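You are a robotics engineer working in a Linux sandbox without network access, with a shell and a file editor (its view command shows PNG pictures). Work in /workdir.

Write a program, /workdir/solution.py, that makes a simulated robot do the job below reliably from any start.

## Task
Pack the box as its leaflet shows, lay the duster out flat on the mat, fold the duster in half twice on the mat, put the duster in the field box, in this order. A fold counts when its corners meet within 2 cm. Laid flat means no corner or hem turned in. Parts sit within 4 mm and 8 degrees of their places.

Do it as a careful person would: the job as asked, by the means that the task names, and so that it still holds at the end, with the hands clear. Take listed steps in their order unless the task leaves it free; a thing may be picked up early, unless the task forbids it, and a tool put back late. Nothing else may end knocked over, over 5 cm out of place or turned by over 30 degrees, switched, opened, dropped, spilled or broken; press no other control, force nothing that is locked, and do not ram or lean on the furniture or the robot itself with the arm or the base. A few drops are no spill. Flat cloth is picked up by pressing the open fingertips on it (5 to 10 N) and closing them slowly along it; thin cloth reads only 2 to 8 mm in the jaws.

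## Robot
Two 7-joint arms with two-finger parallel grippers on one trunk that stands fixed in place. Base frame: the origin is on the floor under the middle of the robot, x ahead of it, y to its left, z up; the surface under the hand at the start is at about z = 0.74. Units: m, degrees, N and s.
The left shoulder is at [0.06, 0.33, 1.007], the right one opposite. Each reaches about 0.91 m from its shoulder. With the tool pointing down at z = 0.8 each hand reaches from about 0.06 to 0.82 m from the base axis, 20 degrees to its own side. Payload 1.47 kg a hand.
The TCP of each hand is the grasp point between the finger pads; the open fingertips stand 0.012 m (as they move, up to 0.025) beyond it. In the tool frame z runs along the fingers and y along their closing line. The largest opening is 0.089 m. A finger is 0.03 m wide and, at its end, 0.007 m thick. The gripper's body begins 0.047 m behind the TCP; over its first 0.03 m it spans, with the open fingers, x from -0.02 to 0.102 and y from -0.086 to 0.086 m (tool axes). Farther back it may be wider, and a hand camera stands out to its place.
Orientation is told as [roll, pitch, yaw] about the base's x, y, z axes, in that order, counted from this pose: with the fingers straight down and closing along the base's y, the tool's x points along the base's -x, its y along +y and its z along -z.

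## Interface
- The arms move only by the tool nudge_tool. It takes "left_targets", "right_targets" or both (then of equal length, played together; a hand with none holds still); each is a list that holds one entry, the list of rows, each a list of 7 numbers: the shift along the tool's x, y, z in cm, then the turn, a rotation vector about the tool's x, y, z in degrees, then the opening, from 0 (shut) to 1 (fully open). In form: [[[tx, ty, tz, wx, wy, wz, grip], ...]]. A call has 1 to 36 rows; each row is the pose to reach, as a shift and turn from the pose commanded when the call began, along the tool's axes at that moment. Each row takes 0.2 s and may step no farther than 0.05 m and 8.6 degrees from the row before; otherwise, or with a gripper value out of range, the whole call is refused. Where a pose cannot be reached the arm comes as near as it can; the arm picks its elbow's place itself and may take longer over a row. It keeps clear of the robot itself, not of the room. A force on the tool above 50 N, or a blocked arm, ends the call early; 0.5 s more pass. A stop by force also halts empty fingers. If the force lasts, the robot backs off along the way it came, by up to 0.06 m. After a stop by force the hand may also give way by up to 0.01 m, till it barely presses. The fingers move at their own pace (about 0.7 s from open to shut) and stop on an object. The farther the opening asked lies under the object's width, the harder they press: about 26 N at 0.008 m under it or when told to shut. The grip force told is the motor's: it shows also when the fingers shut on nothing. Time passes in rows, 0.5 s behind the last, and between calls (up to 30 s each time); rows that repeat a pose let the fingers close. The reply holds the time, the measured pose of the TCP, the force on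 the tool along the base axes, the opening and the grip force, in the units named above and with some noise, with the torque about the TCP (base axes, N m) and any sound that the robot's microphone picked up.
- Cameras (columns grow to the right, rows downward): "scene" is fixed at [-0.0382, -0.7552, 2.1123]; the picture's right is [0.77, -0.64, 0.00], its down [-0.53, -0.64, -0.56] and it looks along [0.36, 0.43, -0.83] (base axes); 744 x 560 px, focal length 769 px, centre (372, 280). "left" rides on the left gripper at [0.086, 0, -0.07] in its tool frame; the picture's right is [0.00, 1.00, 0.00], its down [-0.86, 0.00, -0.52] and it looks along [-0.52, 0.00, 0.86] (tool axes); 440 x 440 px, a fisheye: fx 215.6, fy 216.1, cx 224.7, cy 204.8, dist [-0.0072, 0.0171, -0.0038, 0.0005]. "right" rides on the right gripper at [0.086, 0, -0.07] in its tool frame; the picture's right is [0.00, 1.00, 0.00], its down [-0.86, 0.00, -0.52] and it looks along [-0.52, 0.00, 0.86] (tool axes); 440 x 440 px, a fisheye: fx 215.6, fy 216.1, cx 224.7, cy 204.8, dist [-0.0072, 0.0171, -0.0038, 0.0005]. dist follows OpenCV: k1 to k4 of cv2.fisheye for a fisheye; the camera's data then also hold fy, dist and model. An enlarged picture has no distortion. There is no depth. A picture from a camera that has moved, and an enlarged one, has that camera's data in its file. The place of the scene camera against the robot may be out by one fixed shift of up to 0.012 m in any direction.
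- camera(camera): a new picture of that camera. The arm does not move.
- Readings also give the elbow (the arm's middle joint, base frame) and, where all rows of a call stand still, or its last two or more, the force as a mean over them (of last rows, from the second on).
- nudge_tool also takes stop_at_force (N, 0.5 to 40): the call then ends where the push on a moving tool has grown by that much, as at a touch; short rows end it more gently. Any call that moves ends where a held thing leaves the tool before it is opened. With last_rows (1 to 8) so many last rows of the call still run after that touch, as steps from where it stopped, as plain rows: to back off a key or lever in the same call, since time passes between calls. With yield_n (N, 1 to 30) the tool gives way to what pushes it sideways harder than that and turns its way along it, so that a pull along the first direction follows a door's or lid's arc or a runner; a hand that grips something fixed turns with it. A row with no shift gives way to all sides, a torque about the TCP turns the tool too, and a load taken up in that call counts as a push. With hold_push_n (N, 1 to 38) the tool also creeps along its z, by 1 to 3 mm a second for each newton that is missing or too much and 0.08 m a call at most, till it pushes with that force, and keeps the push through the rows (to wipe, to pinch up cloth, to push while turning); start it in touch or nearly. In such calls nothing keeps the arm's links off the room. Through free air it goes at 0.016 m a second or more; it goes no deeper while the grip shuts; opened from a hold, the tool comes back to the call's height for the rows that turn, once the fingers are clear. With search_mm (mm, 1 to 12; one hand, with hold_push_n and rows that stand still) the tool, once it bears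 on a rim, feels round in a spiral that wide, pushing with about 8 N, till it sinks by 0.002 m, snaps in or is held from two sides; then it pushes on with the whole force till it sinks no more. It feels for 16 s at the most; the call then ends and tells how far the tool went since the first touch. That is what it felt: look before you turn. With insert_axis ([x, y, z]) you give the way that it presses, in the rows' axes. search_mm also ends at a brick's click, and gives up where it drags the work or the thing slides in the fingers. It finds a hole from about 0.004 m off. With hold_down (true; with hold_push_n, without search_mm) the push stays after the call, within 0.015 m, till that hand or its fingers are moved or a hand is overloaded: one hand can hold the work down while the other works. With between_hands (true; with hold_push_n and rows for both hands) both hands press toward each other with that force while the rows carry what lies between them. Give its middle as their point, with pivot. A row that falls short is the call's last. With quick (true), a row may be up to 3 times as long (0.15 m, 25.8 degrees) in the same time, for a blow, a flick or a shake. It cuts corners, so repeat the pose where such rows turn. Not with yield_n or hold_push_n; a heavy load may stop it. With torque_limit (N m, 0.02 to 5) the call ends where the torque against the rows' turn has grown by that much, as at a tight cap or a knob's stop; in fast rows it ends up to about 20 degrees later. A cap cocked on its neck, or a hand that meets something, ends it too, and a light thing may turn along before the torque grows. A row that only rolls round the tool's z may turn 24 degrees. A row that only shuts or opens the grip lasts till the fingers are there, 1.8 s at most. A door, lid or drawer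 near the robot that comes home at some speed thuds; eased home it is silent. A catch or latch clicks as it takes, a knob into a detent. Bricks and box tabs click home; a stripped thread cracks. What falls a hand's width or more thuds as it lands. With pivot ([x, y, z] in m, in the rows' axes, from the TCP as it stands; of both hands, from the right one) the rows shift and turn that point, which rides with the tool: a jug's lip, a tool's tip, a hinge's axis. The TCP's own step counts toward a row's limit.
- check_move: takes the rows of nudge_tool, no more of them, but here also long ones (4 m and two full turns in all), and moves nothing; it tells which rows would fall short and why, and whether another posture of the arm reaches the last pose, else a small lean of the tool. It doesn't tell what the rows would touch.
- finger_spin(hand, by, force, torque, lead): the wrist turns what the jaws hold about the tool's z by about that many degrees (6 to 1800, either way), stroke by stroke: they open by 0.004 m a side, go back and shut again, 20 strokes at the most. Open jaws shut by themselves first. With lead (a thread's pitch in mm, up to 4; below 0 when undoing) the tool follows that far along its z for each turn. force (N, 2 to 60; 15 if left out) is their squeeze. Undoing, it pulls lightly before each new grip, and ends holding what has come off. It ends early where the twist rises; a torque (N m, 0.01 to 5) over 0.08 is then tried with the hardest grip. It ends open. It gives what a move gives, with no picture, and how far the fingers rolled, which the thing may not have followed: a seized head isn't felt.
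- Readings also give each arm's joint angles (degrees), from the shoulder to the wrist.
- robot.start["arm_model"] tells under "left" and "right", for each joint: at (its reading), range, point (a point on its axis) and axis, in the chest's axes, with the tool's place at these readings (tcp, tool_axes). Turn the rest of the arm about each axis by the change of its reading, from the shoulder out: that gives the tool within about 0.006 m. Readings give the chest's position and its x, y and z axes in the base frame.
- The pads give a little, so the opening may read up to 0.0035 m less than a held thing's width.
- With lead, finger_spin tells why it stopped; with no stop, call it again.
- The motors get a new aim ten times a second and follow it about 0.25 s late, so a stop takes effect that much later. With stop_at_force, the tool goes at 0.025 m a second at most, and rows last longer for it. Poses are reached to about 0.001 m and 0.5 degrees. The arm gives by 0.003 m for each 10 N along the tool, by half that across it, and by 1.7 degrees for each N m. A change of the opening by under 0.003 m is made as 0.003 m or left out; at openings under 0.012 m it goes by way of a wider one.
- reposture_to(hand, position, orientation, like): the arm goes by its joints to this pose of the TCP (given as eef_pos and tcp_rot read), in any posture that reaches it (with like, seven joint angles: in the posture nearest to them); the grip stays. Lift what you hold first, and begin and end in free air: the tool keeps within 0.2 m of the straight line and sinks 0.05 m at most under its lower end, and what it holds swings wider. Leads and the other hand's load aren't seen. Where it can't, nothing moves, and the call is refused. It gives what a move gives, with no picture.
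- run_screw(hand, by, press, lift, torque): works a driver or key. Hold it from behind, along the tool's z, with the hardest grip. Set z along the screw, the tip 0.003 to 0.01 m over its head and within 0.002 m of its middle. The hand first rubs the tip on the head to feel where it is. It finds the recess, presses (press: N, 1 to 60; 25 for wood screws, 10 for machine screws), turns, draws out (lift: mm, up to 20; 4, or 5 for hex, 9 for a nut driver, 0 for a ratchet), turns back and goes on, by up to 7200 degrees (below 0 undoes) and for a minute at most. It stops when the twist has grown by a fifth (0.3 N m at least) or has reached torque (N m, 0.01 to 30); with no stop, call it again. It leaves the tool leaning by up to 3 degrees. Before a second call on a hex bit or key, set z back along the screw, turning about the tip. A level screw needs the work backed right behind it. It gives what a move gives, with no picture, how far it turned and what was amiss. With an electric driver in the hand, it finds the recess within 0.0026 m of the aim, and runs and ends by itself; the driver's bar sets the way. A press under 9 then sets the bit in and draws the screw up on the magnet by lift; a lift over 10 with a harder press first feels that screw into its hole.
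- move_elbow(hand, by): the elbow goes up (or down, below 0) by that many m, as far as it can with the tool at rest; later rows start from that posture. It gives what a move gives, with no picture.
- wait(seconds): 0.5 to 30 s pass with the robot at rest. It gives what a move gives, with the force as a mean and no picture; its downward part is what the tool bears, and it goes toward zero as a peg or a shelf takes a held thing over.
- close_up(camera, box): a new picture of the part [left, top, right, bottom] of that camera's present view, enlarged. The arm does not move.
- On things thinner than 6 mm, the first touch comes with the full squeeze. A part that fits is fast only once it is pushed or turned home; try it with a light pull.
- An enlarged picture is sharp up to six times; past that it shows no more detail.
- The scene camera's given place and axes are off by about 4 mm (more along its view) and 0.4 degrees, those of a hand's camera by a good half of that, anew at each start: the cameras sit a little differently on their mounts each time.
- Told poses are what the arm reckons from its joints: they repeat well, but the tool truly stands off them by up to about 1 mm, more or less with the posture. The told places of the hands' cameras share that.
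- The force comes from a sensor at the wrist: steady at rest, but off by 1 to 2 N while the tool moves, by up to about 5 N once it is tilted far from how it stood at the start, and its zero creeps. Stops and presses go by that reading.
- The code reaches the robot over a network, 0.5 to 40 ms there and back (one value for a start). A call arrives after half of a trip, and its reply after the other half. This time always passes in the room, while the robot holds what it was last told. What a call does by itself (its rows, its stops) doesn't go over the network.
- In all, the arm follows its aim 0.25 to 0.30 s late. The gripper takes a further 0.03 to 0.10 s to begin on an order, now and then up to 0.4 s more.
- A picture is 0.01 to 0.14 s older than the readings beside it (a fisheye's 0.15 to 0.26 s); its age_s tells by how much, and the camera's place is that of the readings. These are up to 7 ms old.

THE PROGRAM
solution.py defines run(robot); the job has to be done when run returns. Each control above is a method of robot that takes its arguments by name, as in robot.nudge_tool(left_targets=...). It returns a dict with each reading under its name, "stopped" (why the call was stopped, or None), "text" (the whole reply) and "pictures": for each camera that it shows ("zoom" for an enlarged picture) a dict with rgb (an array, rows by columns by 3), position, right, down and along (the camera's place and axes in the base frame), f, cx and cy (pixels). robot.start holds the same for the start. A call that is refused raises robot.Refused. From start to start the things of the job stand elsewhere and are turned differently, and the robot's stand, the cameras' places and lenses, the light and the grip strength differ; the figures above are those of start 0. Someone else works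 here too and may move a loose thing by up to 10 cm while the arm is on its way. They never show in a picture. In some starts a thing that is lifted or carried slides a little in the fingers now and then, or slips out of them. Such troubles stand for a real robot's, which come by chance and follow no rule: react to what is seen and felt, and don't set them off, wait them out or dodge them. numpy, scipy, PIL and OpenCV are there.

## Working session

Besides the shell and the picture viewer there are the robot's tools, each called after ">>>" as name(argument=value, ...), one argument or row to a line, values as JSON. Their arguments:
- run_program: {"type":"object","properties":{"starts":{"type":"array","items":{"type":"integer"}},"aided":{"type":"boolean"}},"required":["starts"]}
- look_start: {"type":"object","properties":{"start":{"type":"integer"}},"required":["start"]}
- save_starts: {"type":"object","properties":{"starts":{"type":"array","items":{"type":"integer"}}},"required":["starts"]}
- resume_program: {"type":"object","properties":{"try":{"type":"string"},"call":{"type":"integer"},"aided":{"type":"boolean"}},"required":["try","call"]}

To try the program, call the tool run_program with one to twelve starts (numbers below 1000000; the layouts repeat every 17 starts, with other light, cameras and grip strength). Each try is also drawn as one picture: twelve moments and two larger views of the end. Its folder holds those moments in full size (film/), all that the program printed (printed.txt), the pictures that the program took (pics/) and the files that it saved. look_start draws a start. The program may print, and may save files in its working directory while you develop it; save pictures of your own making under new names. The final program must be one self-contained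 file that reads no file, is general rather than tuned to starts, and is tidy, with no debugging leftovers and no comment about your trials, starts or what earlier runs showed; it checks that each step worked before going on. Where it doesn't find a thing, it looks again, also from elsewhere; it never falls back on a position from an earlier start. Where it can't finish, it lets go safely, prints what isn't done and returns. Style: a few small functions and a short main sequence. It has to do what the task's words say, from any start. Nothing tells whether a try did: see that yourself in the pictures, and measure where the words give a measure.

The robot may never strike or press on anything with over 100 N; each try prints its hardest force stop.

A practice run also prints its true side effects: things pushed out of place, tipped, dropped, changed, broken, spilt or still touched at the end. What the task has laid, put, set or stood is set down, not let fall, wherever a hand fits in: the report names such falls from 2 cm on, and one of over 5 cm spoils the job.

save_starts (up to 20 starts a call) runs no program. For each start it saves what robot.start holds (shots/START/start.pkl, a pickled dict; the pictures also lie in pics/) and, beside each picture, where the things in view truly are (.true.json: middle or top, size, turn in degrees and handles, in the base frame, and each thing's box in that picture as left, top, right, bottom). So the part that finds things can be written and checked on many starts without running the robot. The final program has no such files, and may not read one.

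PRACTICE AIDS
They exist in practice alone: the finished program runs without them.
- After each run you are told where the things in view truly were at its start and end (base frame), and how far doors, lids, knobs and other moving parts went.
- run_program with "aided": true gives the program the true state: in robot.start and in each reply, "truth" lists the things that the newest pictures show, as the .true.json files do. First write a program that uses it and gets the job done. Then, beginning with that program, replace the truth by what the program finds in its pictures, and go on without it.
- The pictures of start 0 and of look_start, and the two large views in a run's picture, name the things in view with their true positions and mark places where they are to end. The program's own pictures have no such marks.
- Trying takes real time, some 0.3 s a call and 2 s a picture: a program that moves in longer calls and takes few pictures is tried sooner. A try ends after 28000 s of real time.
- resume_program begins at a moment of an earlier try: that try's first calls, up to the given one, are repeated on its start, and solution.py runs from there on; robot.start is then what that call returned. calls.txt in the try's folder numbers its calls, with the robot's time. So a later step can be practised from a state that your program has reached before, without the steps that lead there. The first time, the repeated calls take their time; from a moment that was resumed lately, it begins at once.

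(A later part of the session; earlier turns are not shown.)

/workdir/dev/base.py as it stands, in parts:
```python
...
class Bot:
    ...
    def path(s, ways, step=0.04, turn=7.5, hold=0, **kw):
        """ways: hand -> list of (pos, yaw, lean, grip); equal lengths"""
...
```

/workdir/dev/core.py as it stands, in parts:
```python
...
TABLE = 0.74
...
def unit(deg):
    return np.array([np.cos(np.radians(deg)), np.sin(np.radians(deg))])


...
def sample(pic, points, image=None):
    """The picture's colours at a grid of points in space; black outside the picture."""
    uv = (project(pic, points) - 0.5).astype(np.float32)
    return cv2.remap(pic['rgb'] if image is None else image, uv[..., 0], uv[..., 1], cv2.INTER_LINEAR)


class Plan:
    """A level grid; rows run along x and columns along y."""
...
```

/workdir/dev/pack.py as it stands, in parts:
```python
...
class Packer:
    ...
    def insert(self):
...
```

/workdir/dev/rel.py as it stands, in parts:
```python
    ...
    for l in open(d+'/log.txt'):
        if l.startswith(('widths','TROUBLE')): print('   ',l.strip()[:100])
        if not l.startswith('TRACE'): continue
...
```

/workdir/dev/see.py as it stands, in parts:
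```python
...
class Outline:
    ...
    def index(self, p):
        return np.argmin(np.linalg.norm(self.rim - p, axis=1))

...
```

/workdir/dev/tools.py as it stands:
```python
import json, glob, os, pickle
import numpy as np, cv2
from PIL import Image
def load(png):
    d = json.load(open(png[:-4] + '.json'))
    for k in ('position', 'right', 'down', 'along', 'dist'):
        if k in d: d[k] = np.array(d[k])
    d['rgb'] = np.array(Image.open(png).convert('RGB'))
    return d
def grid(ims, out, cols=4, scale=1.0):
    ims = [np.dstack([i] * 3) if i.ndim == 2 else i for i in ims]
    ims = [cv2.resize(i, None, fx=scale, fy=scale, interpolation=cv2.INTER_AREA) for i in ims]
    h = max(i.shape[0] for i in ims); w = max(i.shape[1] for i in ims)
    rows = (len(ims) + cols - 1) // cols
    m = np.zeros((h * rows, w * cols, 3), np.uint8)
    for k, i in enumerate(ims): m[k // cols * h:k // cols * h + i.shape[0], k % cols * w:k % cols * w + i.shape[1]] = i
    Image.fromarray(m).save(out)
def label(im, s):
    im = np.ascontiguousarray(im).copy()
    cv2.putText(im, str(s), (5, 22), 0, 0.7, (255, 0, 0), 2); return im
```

```bash
cd /workdir; sed -i "s/        if l.startswith(('widths','TROUBLE')): print/        if l.startswith(('NUDGE','VARIANT','INBOX','TROUBLE')): print/" dev/rel.py; python3 dev/rel.py 089 | grep -v -E ' down ' | cut -c1-110; for s in 56 57 62; do echo == $s; grep -E '^(REPORT|HOLD|THIRD|TROUBLE|MEASURE|Traceback|[A-Za-z]*Error)' runs/089_start$s/log.txt | cut -c1-130; done
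```

```text
089_start52
    VARIANT 2.5
    strip  BO-BI [-2, -1, 3] TO-TI [-7, 1, 8] [0, 1, 2, 3]
    lifted       BO [-30, -10, 32]   TI [9, 13, 25]      TO [24, 8, 37]      BIz 22 xy 57 3d 57
    hang2        BO [-3, 9, 24]      TI [12, 15, 26]     TO [42, 30, 29]     BIz 25 xy 52 3d 52
    fold         BO [-5, 12, 1]      TI [5, 14, 8]       TO [5, 25, 18]      BIz  1 xy 25 3d 31
    NUDGE 0 [ -3.5 -22.9]
    nudged       BO [-3, 14, 1]      TI [6, 15, 10]      TO [6, 26, 22]      BIz  1 xy 27 3d 34
    NUDGE 1 [ -3.5 -23.5]
    nudged       BO [-2, 14, 1]      TI [7, 13, 11]      TO [6, 22, 21]      BIz  1 xy 23 3d 30
    NUDGE 2 [ -2.8 -20.1]
    fold         BO [-5, 12, 1]      TI [4, 14, 11]      TO [1, 23, 21]      BIz  1 xy 23 3d 30
    carried      BO [-7, -62, 47]    TI [-4, 16, 1]      TO [26, -49, 67]    BIz  1 xy 78 3d 97
    INBOX 0.239 0.0371
    stowed       BO [-67, -120, 18]  TI [1, -55, 14]     TO [-81, -107, 31]  BIz 15 xy 137 3d 137
    TROUBLE the duster does not lie folded in the box
089_start53
    VARIANT 2.5
    strip  BO-BI [-3, -1, 5] TO-TI [-11, 4, 16] [0, 1, 2, 3]
    lifted       BO [-14, -4, 28]    TI [0, -4, 20]      TO [16, -12, 51]    BIz 21 xy 31 3d 39
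    hang2        BO [-15, 8, 27]     TI [-1, -5, 28]     TO [22, 15, 34]     BIz 27 xy 38 3d 38
    fold         BO [-8, 1, 1]       TI [-1, -10, 1]     TO [-4, 15, 21]     BIz  3 xy 25 3d 32
    NUDGE 0 [  0.2 -23.1]
    nudged       BO [-7, 2, 1]       TI [-2, -10, 1]     TO [-4, 14, 21]     BIz  3 xy 24 3d 31
    NUDGE 1 [  0.4 -21.9]
    nudged       BO [-5, 4, 1]       TI [-1, -8, 1]      TO [-2, 15, 21]     BIz  3 xy 23 3d 30
    NUDGE 2 [ -1.8 -21.5]
    fold         BO [-6, 2, 1]       TI [0, -9, 1]       TO [-5, 14, 21]     BIz  3 xy 24 3d 31
    carried      BO [-16, 2, 54]     TI [2, 0, 47]       TO [25, 16, 62]     BIz 48 xy 43 3d 44
    INBOX 0.244 -0.0108
    stowed       BO [-8, -2, 9]      TI [4, 4, 10]       TO [-9, 20, 27]     BIz  9 xy 22 3d 28
089_start54
    VARIANT 2.5
    strip  BO-BI [-2, -2, 3] TO-TI [-4, 1, 11] [0, 1, 2, 3]
    lifted       BO [-16, -15, 32]   TI [4, -3, 20]      TO [24, -11, 36]    BIz 22 xy 40 3d 40
    hang2        BO [-9, -6, 34]     TI [1, -4, 30]      TO [24, -1, 35]     BIz 30 xy 33 3d 33
    fold         BO [-11, -5, 1]     TI [2, -8, 7]       TO [-5, -4, 19]     BIz  1 xy 13 3d 19
    NUDGE 0 [ 3.4 -2.2]
    nudged       BO [-10, -6, 1]     TI [2, -8, 7]       TO [-6, -4, 19]     BIz  1 xy 12 3d 19
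    NUDGE 1 [ 4.4 -2.4]
    nudged       BO [-11, -7, 1]     TI [3, -9, 7]       TO [-6, -4, 18]     BIz  1 xy 14 3d 18
    NUDGE 2 [ 4.4 -2.4]
    fold         BO [-11, -6, 1]     TI [3, -9, 7]       TO [-6, -4, 18]     BIz  1 xy 14 3d 18
    carried      BO [-9, -6, 55]     TI [1, -8, 52]      TO [15, -5, 60]     BIz 53 xy 24 3d 25
    INBOX 0.248 -0.0051
    stowed       BO [-8, -5, 7]      TI [3, -2, 15]      TO [-4, 2, 25]      BIz  7 xy 11 3d 20
089_start55
    VARIANT 2.5
    strip  BO-BI [-19, -18, 14] TO-TI [-3, -7, 8] [2, 3, 0, 1]
    lifted       BO [-26, -14, 24]   TI [-9, -11, 25]    TO [15, -22, 35]    BIz 36 xy 42 3d 43
    hang2        BO [-22, -6, 23]    TI [-9, -17, 34]    TO [25, -16, 37]    BIz 41 xy 48 3d 50
    fold         BO [17, -12, 1]     TI [11, -22, 2]     TO [14, -20, 8]     BIz  5 xy 25 3d 25
    NUDGE 0 [-1.3  0.4]
    fold         BO [16, -12, 1]     TI [11, -22, 2]     TO [14, -20, 8]     BIz  5 xy 25 3d 25
    carried      BO [-24, -14, 54]   TI [-11, -7, 55]    TO [10, -36, 83]    BIz 67 xy 40 3d 50
    INBOX 0.249 0.0009
    stowed       BO [11, -14, 7]     TI [12, -7, 13]     TO [-12, -28, 10]   BIz 15 xy 32 3d 32
089_start56
    VARIANT 4
    TROUBLE the place is out of reach
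089_start57
    VARIANT 2.5
    TROUBLE the duster does not lie flat
089_start58
    VARIANT 2.5
    strip  BO-BI [-9, -1, 15] TO-TI [-6, -3, 11] [2, 3, 0, 1]
    lifted       BO [-30, 3, 24]     TI [2, -8, 19]      TO [18, -4, 28]     BIz 23 xy 49 3d 49
    hang2        BO [-26, 8, 30]     TI [3, -8, 26]      TO [31, 9, 29]      BIz 28 xy 57 3d 57
    fold         BO [-3, 1, 1]       TI [2, -8, 11]      TO [6, 11, 17]      BIz  7 xy 19 3d 21
    NUDGE 0 [ -7.5 -16.7]
    nudged       BO [-3, 1, 1]       TI [1, -9, 10]      TO [6, 9, 17]       BIz  6 xy 19 3d 20
    NUDGE 1 [ -8.4 -16.5]
    nudged       BO [-3, 0, 1]       TI [1, -10, 10]     TO [6, 7, 16]       BIz  6 xy 18 3d 19
    NUDGE 2 [ -9.1 -14.4]
    fold         BO [-3, 0, 1]       TI [3, -9, 10]      TO [5, 8, 16]       BIz  6 xy 17 3d 19
    carried      BO [-24, 3, 56]     TI [2, -7, 53]      TO [21, 7, 56]      BIz 53 xy 45 3d 45
    INBOX 0.239 -0.0107
    stowed       BO [-6, -5, 7]      TI [1, -4, 15]      TO [1, 14, 23]      BIz 12 xy 20 3d 26
089_start59
    VARIANT 4
    strip  BO-BI [-14, -15, 2] TO-TI [-1, 0, 6] [0, 1, 2, 3]
    lifted       BO [-16, -17, 27]   TI [7, -9, 28]      TO [7, 0, 27]       BIz 36 xy 29 3d 29
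    hang2        BO [-17, -12, 26]   TI [7, -11, 29]     TO [7, 3, 25]       BIz 37 xy 28 3d 28
    fold         BO [12, -12, 1]     TI [18, -11, 12]    TO [21, 4, 14]      BIz  4 xy 21 3d 24
    NUDGE 0 [ -7.6 -13.9]
    nudged       BO [11, -13, 1]     TI [17, -12, 12]    TO [20, 1, 14]      BIz  4 xy 21 3d 22
    NUDGE 1 [ -7.  -11.7]
    nudged       BO [10, -13, 1]     TI [16, -13, 12]    TO [19, -2, 15]     BIz  4 xy 21 3d 22
    NUDGE 2 [-6.7 -9.8]
    fold         BO [11, -12, 1]     TI [18, -11, 12]    TO [19, 1, 15]      BIz  4 xy 21 3d 23
    carried      BO [-16, -24, 55]   TI [18, -13, 52]    TO [17, -16, 79]    BIz 63 xy 36 3d 42
    INBOX 0.243 -0.0079
    stowed       BO [12, -16, 7]     TI [20, -5, 22]     TO [-9, -12, 21]    BIz 11 xy 30 3d 30
089_start60
    VARIANT 4
    strip  BO-BI [6, -8, 3] TO-TI [6, 31, 5] [2, 3, 0, 1]
    lifted       BO [-23, -6, 22]    TI [-5, -32, 33]    TO [26, 7, 24]      BIz 10 xy 51 3d 51
    hang2        BO [-24, -5, 27]    TI [-8, -30, 40]    TO [26, 12, 26]     BIz 13 xy 54 3d 56
    fold         BO [-22, -13, 1]    TI [-28, -36, 1]    TO [-9, 9, 9]       BIz  3 xy 49 3d 49
    NUDGE 0 [  5.1 -42.7]
    nudged       BO [-23, -10, 1]    TI [-34, -31, 1]    TO [-8, 8, 9]       BIz  2 xy 47 3d 48
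    NUDGE 1 [  4.2 -36.8]
    nudged       BO [-24, -7, 1]     TI [-35, -28, 1]    TO [-8, 8, 9]       BIz  2 xy 45 3d 46
    NUDGE 2 [  4.4 -33.4]
    fold         BO [-21, -13, 1]    TI [-27, -36, 1]    TO [-10, 5, 9]      BIz  2 xy 45 3d 45
    carried      BO [-49, -104, 55]  TI [13, -86, 1]     TO [6, -102, 65]    BIz  1 xy 115 3d 127
    INBOX 0.298 0.0369
    TROUBLE the duster does not lie folded in the box
089_start61
    VARIANT 2.5
    strip  BO-BI [0, 0, 11] TO-TI [-7, 2, 20] [0, 1, 2, 3]
    lifted       BO [-33, -5, 42]    TI [-1, 47, 24]     TO [24, 35, 41]     BIz 26 xy 70 3d 70
    hang2        BO [-37, 0, 40]     TI [-13, 40, 29]    TO [13, 31, 44]     BIz 28 xy 59 3d 59
    fold         BO [-10, -8, 1]     TI [-1, 39, 6]      TO [-16, 34, 26]    BIz  6 xy 48 3d 49
    NUDGE 0 [ 11.9 -39.4]
    nudged       BO [-11, -6, 1]     TI [4, 39, 6]       TO [-12, 35, 25]    BIz  5 xy 47 3d 48
    NUDGE 1 [ 12.3 -39.2]
    nudged       BO [-13, -5, 1]     TI [4, 39, 6]       TO [-12, 35, 25]    BIz  5 xy 47 3d 47
    NUDGE 2 [ 12.3 -38. ]
    fold         BO [-11, -6, 1]     TI [0, 39, 6]       TO [-16, 33, 25]    BIz  5 xy 46 3d 47
    carried      BO [-32, -13, 54]   TI [-15, 12, 68]    TO [14, 17, 79]     BIz 43 xy 55 3d 60
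    INBOX 0.269 -0.0029
    stowed       BO [-12, -5, 7]     TI [-22, 20, 11]    TO [-34, 22, 31]    BIz 12 xy 40 3d 45
089_start62
    VARIANT 2.5
    TROUBLE the place is out of reach
    TROUBLE the place is out of reach
    TROUBLE the duster does not lie flat
089_start64
    VARIANT 4
    strip  BO-BI [-1, 1, 8] TO-TI [-2, -2, 1] [0, 1, 2, 3]
    lifted       BO [-22, 5, 32]     TI [15, 4, 20]      TO [21, -17, 62]    BIz 25 xy 48 3d 57
    hang2        BO [-17, 12, 30]    TI [13, 2, 26]      TO [16, 12, 38]     BIz 27 xy 33 3d 34
    fold         BO [-7, 7, 1]       TI [5, 4, 7]        TO [0, 16, 7]       BIz  1 xy 16 3d 17
    NUDGE 0 [  0.2 -13.5]
    nudged       BO [-9, 6, 1]       TI [3, 3, 7]        TO [0, 13, 7]       BIz  1 xy 13 3d 14
    NUDGE 1 [ -0.5 -11.6]
    nudged       BO [-8, 8, 1]       TI [3, 4, 6]        TO [-1, 12, 7]      BIz  1 xy 12 3d 13
    NUDGE 2 [ 0.  -9.7]
    fold         BO [-8, 7, 1]       TI [2, 4, 6]        TO [-2, 12, 7]      BIz  1 xy 12 3d 14
    carried      BO [-16, 10, 57]    TI [17, -1, 48]     TO [17, 8, 55]      BIz 50 xy 35 3d 36
    INBOX 0.242 -0.0091
    stowed       BO [-8, 2, 7]       TI [4, 2, 12]       TO [-3, 6, 14]      BIz  7 xy 12 3d 13
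== 56
REPORT None 8 s share 0.185 off 124 bias -1 gaps [332, 311, 74, 1] true [375, 394, 96, 14] 0.17 0.827
THIRD 0.36 []
REPORT unfurled 133 s share 0.811 off 91 bias -2 gaps [25, 8, 83, 35] true [18, 2, 160, 38] 0.78 0.766
HOLD 0.018 ({'left': 83.45568710341743, 'right': 83.45568710341743}, 0.38, 1)
REPORT redrawn 167 s share 1.018 off 11 bias 21 gaps [1, 14, 15, 7] true [-2, 15, 11, -3] 0.97 0.752
REPORT ironed 188 s share 1.037 off 5 bias 1 gaps [6, 2, 6, 3] true [2, 4, -1, -4] 1.0 0.753
MEASURE [ 0.509 -0.001] [0.416 0.317] -0.5 stray 0.0048
TROUBLE the place is out of reach
== 57
REPORT None 8 s share 0.184 off 122 bias -9 gaps [307, 329, 19, 58] true [348, 361, 33, 72] 0.18 0.808
THIRD 0.356 []
REPORT unfurled 101 s share 0.373 off 155 bias 55 gaps [16, 91, 273, 115] true [52, 106, 283, 100] 0.38 0.774
THIRD 0.26 [np.float64(0.062), np.float64(0.014)]
REPORT unfurled 219 s share 0.84 off 62 bias -9 gaps [1, 22, 23, 78] true [4, 16, 20, 76] 0.84 0.78
HOLD 0.033 ({'left': -4.902198276829154, 'right': -4.902198276829154}, 0.38, 1)
REPORT redrawn 249 s share 0.944 off 19 bias 0 gaps [20, 18, 10, 9] true [18, 17, 4, 6] 0.94 0.755
REPORT ironed 270 s share 0.971 off 10 bias -5 gaps [1, 1, 1, 5] true [10, 1, 3, 7] 0.98 0.754
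HOLD 0.014 ({'left': 0.8925993796434568, 'right': 0.8925993796434568}, 0.38, -1)
REPORT redrawn 299 s share 0.971 off 13 bias -4 gaps [1, 10, 5, 17] true [-2, 8, 5, 25] 0.98 0.755
REPORT ironed 319 s share 0.98 off 11 bias 18 gaps [1, 7, 15, 6] true [-3, 6, 5, 7] 0.99 0.754
TROUBLE the duster does not lie flat
== 62
REPORT None 8 s share 0.178 off 126 bias 50 gaps [338, 69, 304, 5] true [396, 65, 315, -4] 0.19 0.805
THIRD 0.375 [np.float64(0.029), np.float64(0.011)]
REPORT unfurled 130 s share 0.945 off 27 bias 25 gaps [33, 4, 27, 9] true [44, 4, 25, 3] 0.94 0.765
REPORT ironed 155 s share 1.006 off 8 bias 14 gaps [12, 5, 1, 6] true [16, 6, -1, -2] 1.0 0.753
HOLD 0.034 ({'left': 94.71298669541768, 'right': 94.71298669541768}, 0.38, 1)
REPORT redrawn 187 s share 0.968 off 17 bias 6 gaps [9, 1, 13, 1] true [16, 4, 10, -3] 0.96 0.765
REPORT ironed 209 s share 1.006 off 8 bias 14 gaps [5, 2, 12, 4] true [1, 2, 9, 4] 1.0 0.753
HOLD 0.025 ({'left': 3.3751882735010668, 'right': 3.3751882735010668}, 0.38, -1)
REPORT redrawn 237 s share 0.999 off 22 bias 39 gaps [4, 6, 31, 4] true [0, 4, 27, 4] 0.99 0.752
REPORT ironed 247 s share 0.991 off 23 bias 44 gaps [4, 6, 32, 5] true [-1, 6, 29, 6] 0.98 0.753
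HOLD 0.019 ({'left': -92.8616569574001, 'right': 87.1383430425999}, 0.38, -1)
REPORT redrawn 278 s share 0.971 off 23 bias -22 gaps [32, 2, 10, 1] true [41, -5, -3, 6] 0.97 0.756
TROUBLE the place is out of reach
REPORT failed 297 s share 0.989 off 22 bias -20 gaps [32, 2, 10, 1] true [41, -2, 3, 6] 0.99 0.756
TROUBLE the place is out of reach
REPORT failed 315 s share 0.986 off 23 bias -11 gaps [32, 3, 17, 1] true [41, -1, 3, 5] 0.99 0.756
TROUBLE the duster does not lie flat
```

```bash
cd /workdir && cat > dev/pk2.py <<'EOF'
import sys,pickle,glob
sys.path.insert(0,'/workdir/dev')
exec(open('/workdir/dev/core.py').read()); exec(open('/workdir/dev/see.py').read())
from tools import *
run=sys.argv[1]; ims=[]
for s in sys.argv[2].split(','):
    K=[k for k in pickle.load(open(f'/workdir/runs/{run}_start{s}/data.pkl','rb')) if k['name']=='measure']
    for k in [K[int(i)] for i in sys.argv[4].split(',')]:
        T=[t for t in k['things'] if t['name']=='duster'][0]
        C=np.array(T['own_corners']); c=np.array(T['centre'][:2]); h=0.23 if T['lies_open']>0.4 else 0.135
        plan=Plan(c,(h,h),TABLE+0.008,h/250)
        im=sample(k['pic'],plan.points).astype(np.float32)
        m=im[...,0][im[...,0]>im[...,2]*1.5]; lo,hi=np.percentile(m,[1,99.9]); g=np.clip((im[...,0]-lo*0.7)/(hi-lo*0.7),0,1)*255
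        im=np.ascontiguousarray(np.dstack([g]*3).astype(np.uint8))
        for p in C[np.argsort(C[:,2])]:
            o=np.array(k['pic']['position']); q=o+(p-o)*(TABLE+0.008-o[2])/(p[2]-o[2])
            cv2.circle(im,tuple(int(v) for v in ((q[:2]-plan.origin)/plan.res)[::-1]),3,(255,0,0) if p[2]==C[:,2].max() else (0,0,255),-1)
        ims.append(label(np.ascontiguousarray(im[::-1,::-1]),f'{s} {k["time"]:.0f}'))
grid(ims,'/workdir/tmp/m.png',int(sys.argv[5]),float(sys.argv[3]))
EOF
python3 dev/pk2.py 089 52,53,55,59,60,61 0.66 2,3,4,5 6; for s in 52 53 54 55 58 59 60 61 64; do echo == $s; grep -E '^(REPORT|MEASURE|TRACE (flat|pinch1|hang1|strip|pinch2)|widths \{.left.*right)' runs/089_start$s/log.txt | tail -12 | grep -A20 -B2 -m1 'MEASURE' | cut -c1-150 | grep -v 'TRACE pinch'; done | head -100
```

```text
== 52
MEASURE [0.474 0.024] [0.414 0.313] 1.5 stray 0.0037
TRACE flat 1.5 [[-209, -160, 3], [-206, 157, 1], [210, 158, 1], [205, -154, 16]] hands [[193.1, 0.0], [-193.1, -0.0]]
widths {'left': 0.0029, 'right': 0.0029}
TRACE hang1 12 [[-211, -15, 23], [-207, -12, 20], [209, -5, 15], [202, -30, 20]] hands [[193.1, -0.5], [-193.1, 0.5]]
MEASURE [0.458 0.017] [0.417 0.157] 12.5 stray 0.0031
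TRACE strip 12.5 [[-211, -53, 9], [-209, -52, 6], [206, -50, 8], [199, -49, 16]] hands [[1.3, 58.0], [-1.3, -58.0]]
widths {'left': 0.0043, 'right': 0.0032}
widths {'left': 0.0043, 'right': 0.0023}
MEASURE [0.451 0.018] [0.211 0.162] 19.1 stray 0.0053
MEASURE [ 0.463 -0.006] [0.208 0.163] 5.9 stray 0.0055
== 53
MEASURE [0.483 0.085] [0.412 0.313] 1.8 stray 0.0047
TRACE flat 1.8 [[-212, -159, 5], [-207, 158, 1], [209, 159, 5], [197, -152, 16]] hands [[192.2, 0.0], [-192.2, -0.0]]
widths {'left': 0.0032, 'right': 0.0024}
TRACE hang1 12 [[-212, -16, 23], [-209, 7, 17], [207, 7, 15], [195, -18, 18]] hands [[192.4, 0.4], [-192.4, -0.4]]
MEASURE [0.457 0.02 ] [0.416 0.157] 12.7 stray 0.0027
TRACE strip 12.7 [[-214, -52, 6], [-211, -51, 1], [205, -53, 1], [194, -49, 17]] hands [[0.9, 58.4], [-0.9, -58.4]]
widths {'left': 0.0044, 'right': 0.0032}
widths {'left': 0.0044, 'right': 0.002}
MEASURE [0.463 0.015] [0.211 0.162] 11.1 stray 0.0045
MEASURE [ 0.476 -0.016] [0.21  0.162] 1.8 stray 0.0042
== 54
MEASURE [0.471 0.024] [0.414 0.314] -1.5 stray 0.0024
TRACE flat -1.5 [[-209, -161, 2], [-204, 155, 10], [209, 158, 3], [204, -157, 11]] hands [[192.8, 0.0], [-192.8, -0.0]]
widths {'left': 0.0028, 'right': 0.0028}
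TRACE hang1 12 [[-212, -21, 21], [-206, -9, 20], [205, 2, 15], [203, -17, 18]] hands [[193.1, 0.4], [-193.1, -0.4]]
MEASURE [0.457 0.016] [0.416 0.158] 12.5 stray 0.0031
TRACE strip 12.5 [[-211, -54, 8], [-209, -52, 5], [204, -53, 1], [200, -52, 12]] hands [[1.1, 58.8], [-1.1, -58.8]]
widths {'left': 0.0048, 'right': 0.0028}
widths {'left': 0.0048, 'right': 0.0028}
MEASURE [0.461 0.01 ] [0.213 0.159] 9.1 stray 0.0035
MEASURE [0.468 0.008] [0.212 0.159] 10.0 stray 0.0039
== 55
MEASURE [0.441 0.03 ] [0.405 0.309] -89.2 stray 0.0056
TRACE flat 90.8 [[202, 148, 9], [205, -152, 1], [-207, -158, 9], [-194, 152, 16]] hands [[188.3, -0.0], [-188.3, 0.0]]
widths {'left': 0.0024, 'right': 0.0029}
TRACE hang1 12 [[201, 17, 23], [199, -9, 15], [-214, -28, 24], [-192, 11, 26]] hands [[189.9, 0.7], [-189.9, -0.7]]
MEASURE [0.457 0.012] [0.414 0.155] 12.4 stray 0.004
TRACE strip 12.4 [[204, -43, 1], [201, -50, 9], [-209, -50, 15], [-190, -32, 1]] hands [[0.3, 56.9], [-0.3, -56.9]]
widths {'left': 0.0048, 'right': 0.0031}
widths {'left': 0.0048, 'right': 0.0019}
MEASURE [0.458 0.006] [0.207 0.162] 11.3 stray 0.0052
MEASURE [0.459 0.006] [0.207 0.162] 11.3 stray 0.0054
== 58
MEASURE [0.537 0.04 ] [0.417 0.315] 88.9 stray 0.0073
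TRACE flat 88.9 [[206, 156, 4], [204, -158, 9], [-213, -159, 8], [-197, 151, 15]] hands [[194.3, 0.0], [-194.3, -0.0]]
widths {'left': 0.0032, 'right': 0.0025}
TRACE hang1 12 [[206, -7, 17], [197, -27, 17], [-217, -26, 25], [-198, 10, 24]] hands [[194.8, 0.0], [-194.8, -0.0]]
MEASURE [0.454 0.014] [0.422 0.158] 12.2 stray 0.0036
TRACE strip 12.2 [[207, -50, 1], [201, -53, 12], [-212, -52, 16], [-203, -51, 1]] hands [[0.6, 58.4], [-0.6, -58.4]]
widths {'left': 0.0029, 'right': 0.0021}
widths {'left': 0.0025, 'right': 0.0021}
MEASURE [0.459 0.008] [0.215 0.164] 10.5 stray 0.0052
MEASURE [ 0.457 -0.011] [0.214 0.166] -0.4 stray 0.0049
== 59
MEASURE [0.42 0.09] [0.409 0.314] -1.0 stray 0.0077
TRACE flat -1.0 [[-210, -153, 1], [-200, 143, 15], [207, 156, 1], [203, -159, 7]] hands [[190.3, 0.0], [-190.3, -0.0]]
widths {'left': 0.0032, 'right': 0.0027}
TRACE hang1 12 [[-209, -25, 25], [-199, 2, 33], [206, -11, 15], [203, -12, 16]] hands [[191.0, 0.5], [-191.0, -0.5]]
MEASURE [0.459 0.018] [0.416 0.158] 12.3 stray 0.0042
TRACE strip 12.3 [[-211, -49, 3], [-197, -34, 1], [203, -52, 4], [202, -52, 10]] hands [[1.1, 58.4], [-1.1, -58.4]]
widths {'left': 0.004, 'right': 0.0032}
widths {'left': 0.0036, 'right': 0.0024}
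MEASURE [0.454 0.024] [0.21  0.159] 17.6 stray 0.0029
MEASURE [0.453 0.011] [0.208 0.16 ] 9.5 stray 0.0026
== 60
MEASURE [0.445 0.015] [0.41 0.31] 85.6 stray 0.0079
TRACE flat 85.6 [[207, 162, 1], [204, -153, 3], [-213, -155, 8], [-200, 160, 7]] hands [[190.8, 0.0], [-190.8, -0.0]]
widths {'left': 0.0044, 'right': 0.0022}
TRACE hang1 12 [[203, 18, 1], [206, -20, 30], [-211, -18, 24], [-208, 11, 20]] hands [[191.0, 0.2], [-191.0, -0.2]]
MEASURE [0.458 0.008] [0.416 0.158] 10.1 stray 0.0097
TRACE strip 10.1 [[203, -53, 1], [209, -22, 6], [-207, -53, 11], [-213, -45, 8]] hands [[-0.1, 57.4], [0.1, -57.4]]
widths {'left': 0.0048, 'right': 0.0022}
widths {'left': 0.0041, 'right': 0.0022}
MEASURE [0.458 0.009] [0.215 0.172] 14.7 stray 0.0168
MEASURE [ 0.489 -0.04 ] [0.212 0.172] 0.5 stray 0.0159
== 61
MEASURE [0.491 0.044] [0.412 0.314] -0.0 stray 0.0046
TRACE flat -0.0 [[-210, -155, 13], [-206, 160, 2], [209, 152, 8], [201, -153, 17]] hands [[192.1, 0.0], [-192.1, -0.0]]
widths {'left': 0.0027, 'right': 0.0027}
TRACE hang1 12 [[-208, -41, 29], [-207, -2, 18], [205, 1, 18], [199, -31, 22]] hands [[193.2, 0.9], [-193.2, -0.9]]
MEASURE [0.46  0.014] [0.416 0.157] 12.9 stray 0.0023
TRACE strip 12.9 [[-213, -49, 12], [-213, -49, 1], [203, -47, 1], [196, -45, 21]] hands [[0.6, 58.6], [-0.6, -58.6]]
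widths {'left': 0.0065, 'right': 0.0024}
widths {'left': 0.0043, 'right': 0.0024}
MEASURE [0.462 0.003] [0.214 0.176] 3.5 stray 0.0199
MEASURE [ 0.494 -0.062] [0.213 0.175] -3.7 stray 0.0197
== 64
MEASURE [0.472 0.018] [0.414 0.312] 3.5 stray 0.0038
TRACE flat 3.5 [[-207, -160, 12], [-208, 156, 1], [208, 158, 1], [208, -156, 2]] hands [[192.8, 0.0], [-192.8, -0.0]]
widths {'left': 0.0028, 'right': 0.0028}
TRACE hang1 12 [[-207, -48, 37], [-205, -35, 22], [207, -17, 15], [203, -19, 17]] hands [[193.3, 1.2], [-193.3, -1.2]]
MEASURE [0.458 0.016] [0.418 0.156] 11.6 stray 0.0022
TRACE strip 11.6 [[-211, -52, 15], [-210, -53, 7], [205, -50, 3], [203, -52, 4]] hands [[1.1, 57.6], [-1.1, -57.6]]
widths {'left': 0.0036, 'right': 0.0036}
widths {'left': 0.0036, 'right': 0.002}
MEASURE [0.454 0.017] [0.212 0.158] 14.8 stray 0.0041
MEASURE [0.462 0.005] [0.211 0.159] 8.9 stray 0.0035
```

View /workdir/tmp/m.png

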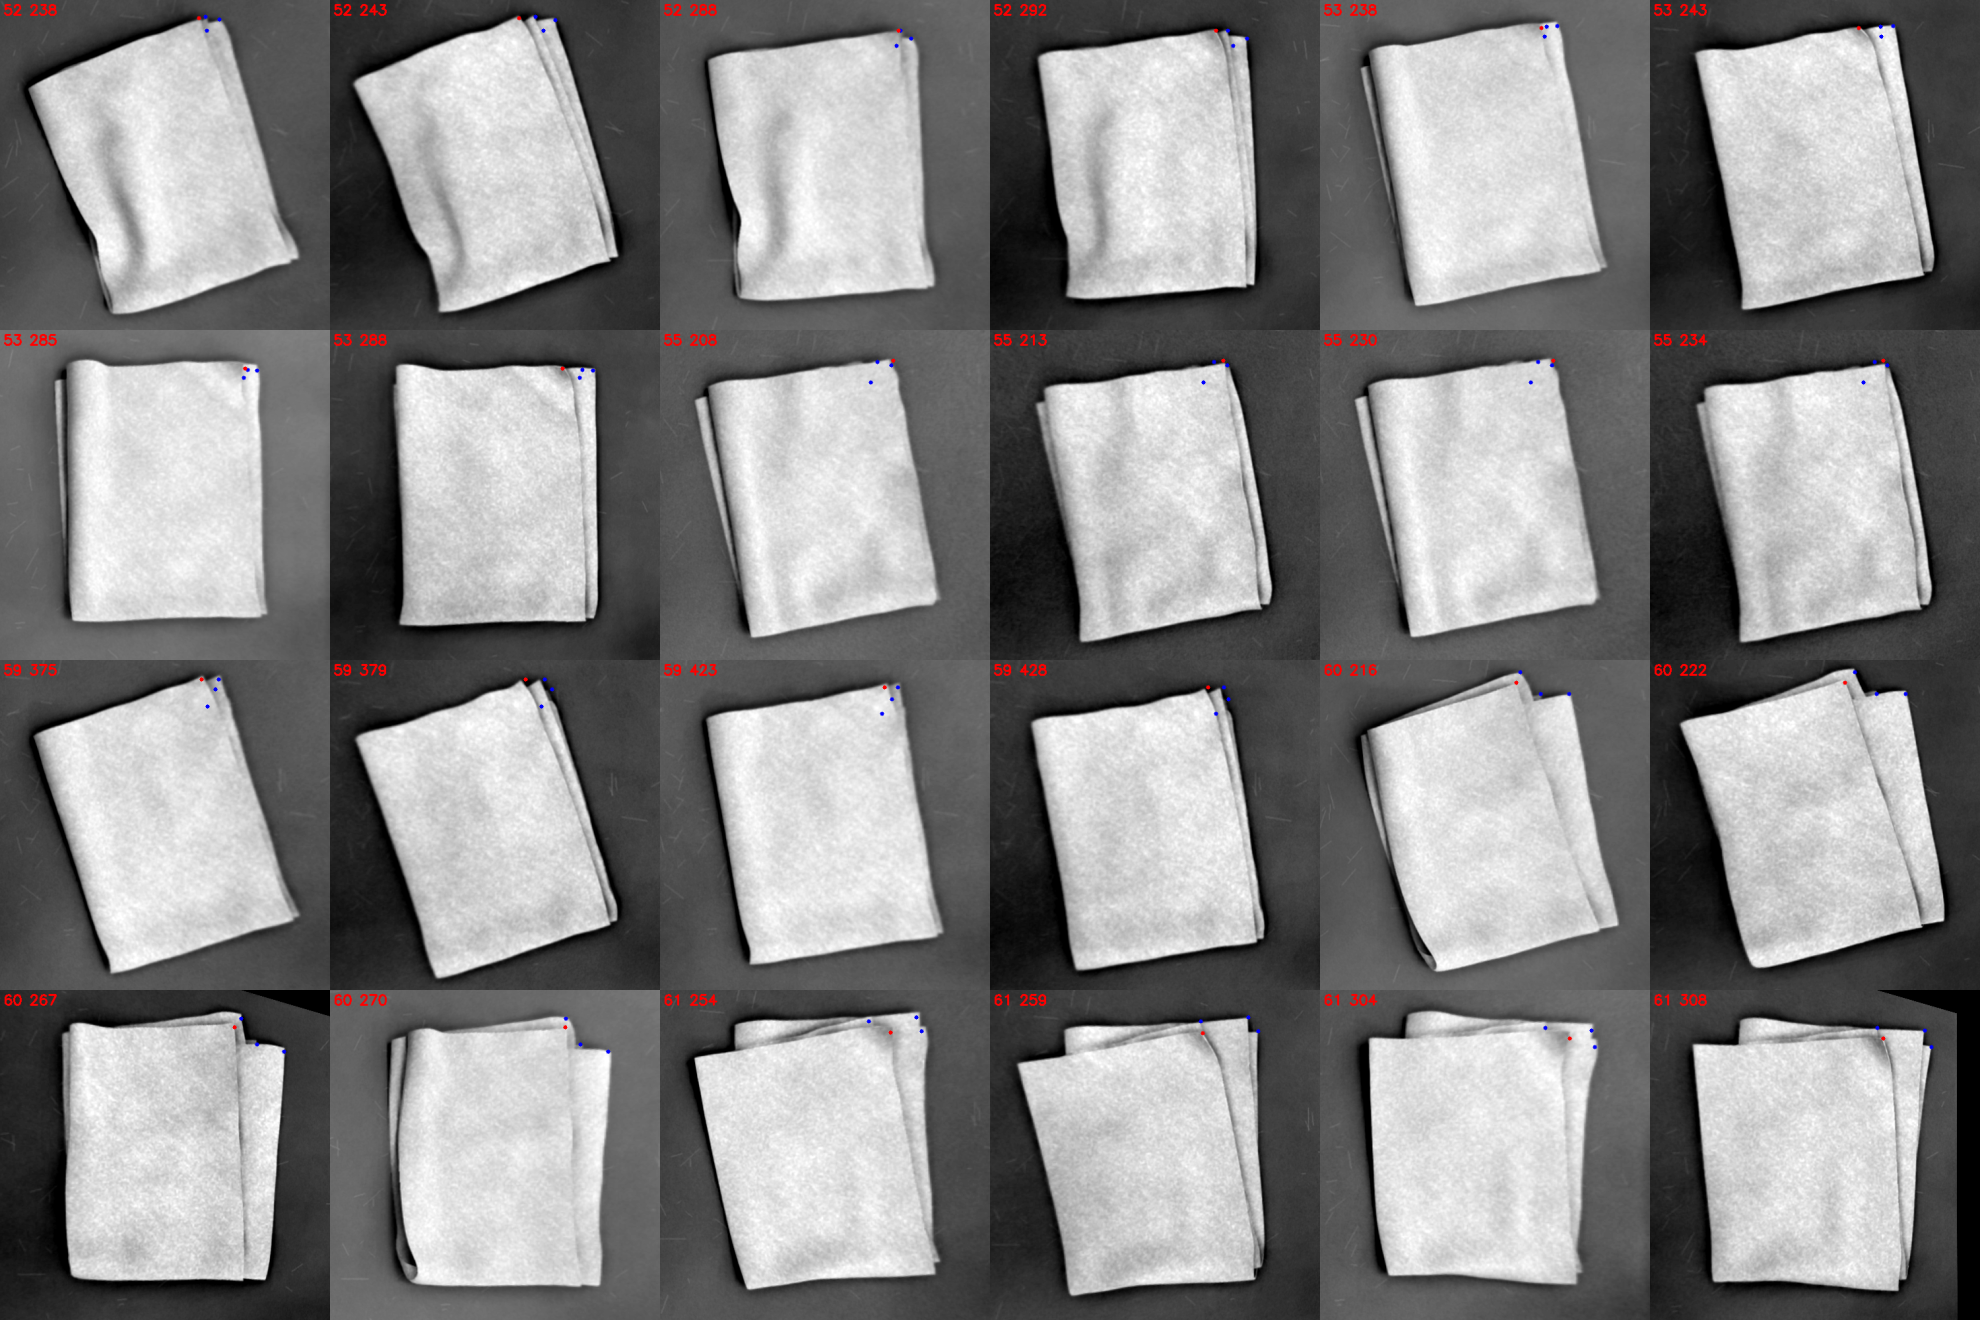

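```bash
cd /workdir && cat > dev/cu.py <<'EOF'
import sys,re,ast,glob,numpy as np
for run in sys.argv[1:]:
  for d in sorted(glob.glob(f'/workdir/runs/{run}_start*')):
    out=[]; last=None;T=None; third=False
    for l in open(d+'/log.txt'):
        m=re.search(r'sim ([\d.]+)\].* l (\[.*?\]) .*? w ([\d.]+) .* r (\[.*?\]) .*? w ([\d.]+) ',l)
        if m: last={'left':np.array(ast.literal_eval(m[2])),'right':np.array(ast.literal_eval(m[4]))}
        if 'TRUTH' in l: T=np.array(ast.literal_eval(l[l.index('[['):l.index(']]')+2]))
        if l.startswith('THIRD'): third=True
        if l.startswith('TRACE flat'): out.append('| F1'); break
        if l.startswith('widths {') and T is not None:
            W=ast.literal_eval(l[7:]); s=''
            for h,w in W.items():
                D=np.linalg.norm(T[:,:2]-last[h][:2],axis=1); i=D.argmin()
                if w>0.0016: s+=('T' if third else 'c')+(str(i) if D[i]<0.055 else '-')
            if s: out.append(s); third=False
        if l.startswith('REPORT') and float(l.split('share ')[1].split()[0])>0.75:
            import cv2
            a=cv2.contourArea(np.float32(T[:,:2]),oriented=True)
            out.append(l.split()[1][0]+('+' if a>0 else '-')+str(((T[:,2]-0.74)*1000).round().astype(int).tolist()).replace(' ',''))
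        if l.startswith('REPORT') and float(l.split('share ')[1].split()[0])<0.5: out=[]
    print(d.split('/')[-1][-11:],' '.join(out))
EOF
python3 dev/cu.py 088 089 065
```

```text
088_start35 c0 c2 c0 T3 u-[1,3,8,19] c1c2 r-[5,4,7,21] i-[2,8,6,17] c0c3 r-[4,10,7,15] i-[3,7,5,15] | F1
088_start36 c0 c2 c0 T3 u-[11,1,7,19] i-[1,1,6,16] | F1
088_start39 c1 c0 c2 T1 u-[1,8,2,16]
088_start40 c0 c3 c0 c2 T3 u-[12,2,1,9] c2c3 r-[18,2,1,9] i-[17,2,1,8] c1 c0 r-[2,1,1,12] i-[1,1,1,7] c2c3 r+[1,9,4,1] i+[1,6,3,1] | F1
088_start41 c0 c2 c0 T3 u-[9,2,8,16] c1c2 r-[1,2,11,16] i-[1,1,8,16] | F1
088_start42 c0 c2 c0 c2 T3 u-[24,1,8,2] i-[1,1,3,7] | F1
088_start43 c2 c0 c2 T3 u-[1,7,1,18] c1c2 r-[1,10,2,19] i-[1,8,1,18] | F1
088_start44 c0 c2 c0 c- c- T3 c- c2 c1 c3 c1 c3 T2
088_start47 c0 c- c0 c2 T3 u-[18,1,9,18] c2c3 r-[1,1,6,15] i-[1,1,4,9] c1c0 r-[1,1,5,6] i-[1,1,5,2] c2c3 r+[10,17,2,19] i+[10,14,1,21] | F1
088_start49 c0 c- c0 c2 c0 T3 u-[3,1,1,18] c2c3 r-[11,1,3,20] i-[5,1,2,16] c2c3 r-[9,1,9,20] i-[5,1,2,16] | F1
088_start50 c0 c2 c1 c3 T0 u-[9,4,1,5] c2c3 r-[8,12,10,1] i-[7,13,5,1] | F1
089_start52 c0 c2 c0 T3 u-[15,1,1,14] c2c3 r-[6,1,1,19] i-[3,1,1,16] | F1
089_start53 c0 c2 c0 T3 u-[8,1,10,15] c2c3 r-[15,1,14,9] i-[5,1,5,16] | F1
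089_start54 c0 c3 c1 c- T0 c2c3 r-[5,14,1,1] c2c3 r-[5,14,4,8] c1c0 r+[12,18,11,1] i+[1,2,8,1] c2c3 r-[3,15,14,12] i-[2,10,3,11] | F1
089_start55 c3 c2 c1 c2 T3 u-[9,1,9,16] | F1
089_start56 c1 c2 c0 c2 T3 u-[20,1,2,12] c2c3 r-[1,1,1,12] i-[1,1,1,13] | F1
089_start57 c- c3 c1 c3 T0 u-[3,15,1,1] c2c3 r-[5,14,3,1] i-[2,9,1,1] c1c0 r-[1,3,1,1] i-[1,-10,1,1]
089_start58 c0 c2 c0 T3 u-[8,10,6,15] c1c2 r-[4,11,13,15] i-[4,9,8,15] | F1
089_start59 c0 c2 c0 c2 T3 u-[10,1,1,17] c-c2 r-[13,1,1,18] c-c2 r-[9,1,1,19] c2c3 r+[1,1,18,5] i+[1,1,8,5] c1c0 r-[8,15,1,7] i-[1,15,1,7] | F1
089_start60 c2 c0 c2 T3 u-[11,3,9,7] i-[1,3,8,7] | F1
089_start61 c0 c- c0 c2 T3 u-[1,2,7,20] c2c3 r-[21,2,7,19] i-[13,2,8,17] | F1
089_start62 c0 c2 c0 c2 T3 u-[16,1,8,1] i-[13,1,5,4] c2c3 r-[13,1,10,5] i-[10,1,6,8] c1c0 r-[12,7,7,8] i-[13,6,7,8] c2c3 r+[1,5,2,8] f+[1,5,1,8] f+[1,5,-8,8]
089_start64 c0 c- c0 c- T3 u-[38,1,1,1] c2c3 r-[17,1,1,1] i-[12,1,1,2] | F1
065_start0 c0 c2 c0 c2 c0 c3 u-[1,7,4,10] c2c3 r-[1,8,1,10] i-[1,7,1,9] | F1
065_start1 c0 c2 c0 c3 u-[1,1,1,18] c2c3 r-[10,1,1,6] i-[6,1,1,12] | F1
065_start11 c0 c- c0 c2 c3 u-[11,1,1,24] c1c2 r-[16,1,1,26] i-[9,1,1,23] | F1
065_start13 c2 c0 c2 c3
065_start14 c0 c2 c0 c2 c3 u-[1,1,1,1] c2c3 r-[10,1,1,2] i-[6,1,3,1] | F1
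065_start15 c- c2 c0 c2 c0 c1 u-[3,2,10,20] c3c0 r-[1,3,1,20] i-[1,7,1,18] | F1
065_start2 c0 c2 c0 c2 c3 u-[11,2,7,6] c2c3 r-[2,2,2,4] i-[2,1,7,1] | F1
065_start3 c0 c- c0 c2 c3 u-[1,3,4,12] c3 c2 r-[18,3,1,15] i-[6,3,1,13] | F1
065_start4 c3 c2 c0 c2 c3 u-[8,1,7,17] i-[5,1,6,18] | F1
065_start6 
065_start7 c0 c3 c0 c3 c1c2 r-[1,1,1,15] i-[1,1,1,6] | F1
065_start8 
```

```bash
cd /workdir && for s in 52 53 54 55 58 59 60 61 64; do echo -n "$s: "; grep '^widths' runs/089_start$s/log.txt | tail -2 | tr '\n' ' '; echo; done; cat > dev/cv.py <<'EOF'
import sys,pickle,glob
sys.path.insert(0,'/workdir/dev')
exec(open('/workdir/dev/core.py').read()); exec(open('/workdir/dev/see.py').read())
from tools import *
run=sys.argv[1]; ims=[]
for s in sys.argv[2].split(','):
    K=[k for k in pickle.load(open(f'/workdir/runs/{run}_start{s}/data.pkl','rb')) if k['name']=='corner']
    for k in K[:3]:
        T=[t for t in k['things'] if t['name']=='duster'][0]
        C=np.array(T['own_corners']); A=np.array([unit(k['along']),unit(k['along']+90)]); c=C[:,:2].mean(0)
        u,v=np.meshgrid(np.arange(0.03,-0.07,-0.0003),np.arange(0.07,-0.03,-0.0003),indexing='ij')
        P=np.dstack([c[0]+u*A[0,0]+v*A[1,0],c[1]+u*A[0,1]+v*A[1,1],0*u+TABLE+0.008])
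        im=np.ascontiguousarray(np.uint8(np.clip(sample(k['pic'],P)*1.3,0,255)))
        for p in C:
            o=np.array(k['pic']['position']); q=o+(p-o)*(TABLE+0.008-o[2])/(p[2]-o[2]); w=(q[:2]-c)@A.T
            cv2.circle(im,(int((0.07-w[1])/0.0003),int((0.03-w[0])/0.0003)),3,(255,0,0) if p[2]==C[:,2].max() else (0,0,255),-1)
        ims.append(label(im,f'{s} {k["time"]:.0f}'))
grid(ims,'/workdir/tmp/m.png',6,float(sys.argv[3]))
EOF
python3 dev/cv.py 089 52,53,54,55,58,59,61,64 0.85
```

```text
52: widths {'right': 0.0104} widths 0.0099 
53: widths {'right': 0.008} widths 0.0056 
54: widths {'right': 0.0043} widths 0.0041 
55: widths {'right': 0.0041} widths 0.0036 
58: widths {'right': 0.0055} widths 0.0036 
59: widths {'right': 0.0036} widths 0.0036 
60: widths {'right': 0.0107} widths 0.0107 
61: widths {'right': 0.0051} widths 0.0035 
64: widths {'right': 0.0072} widths 0.0052 
```

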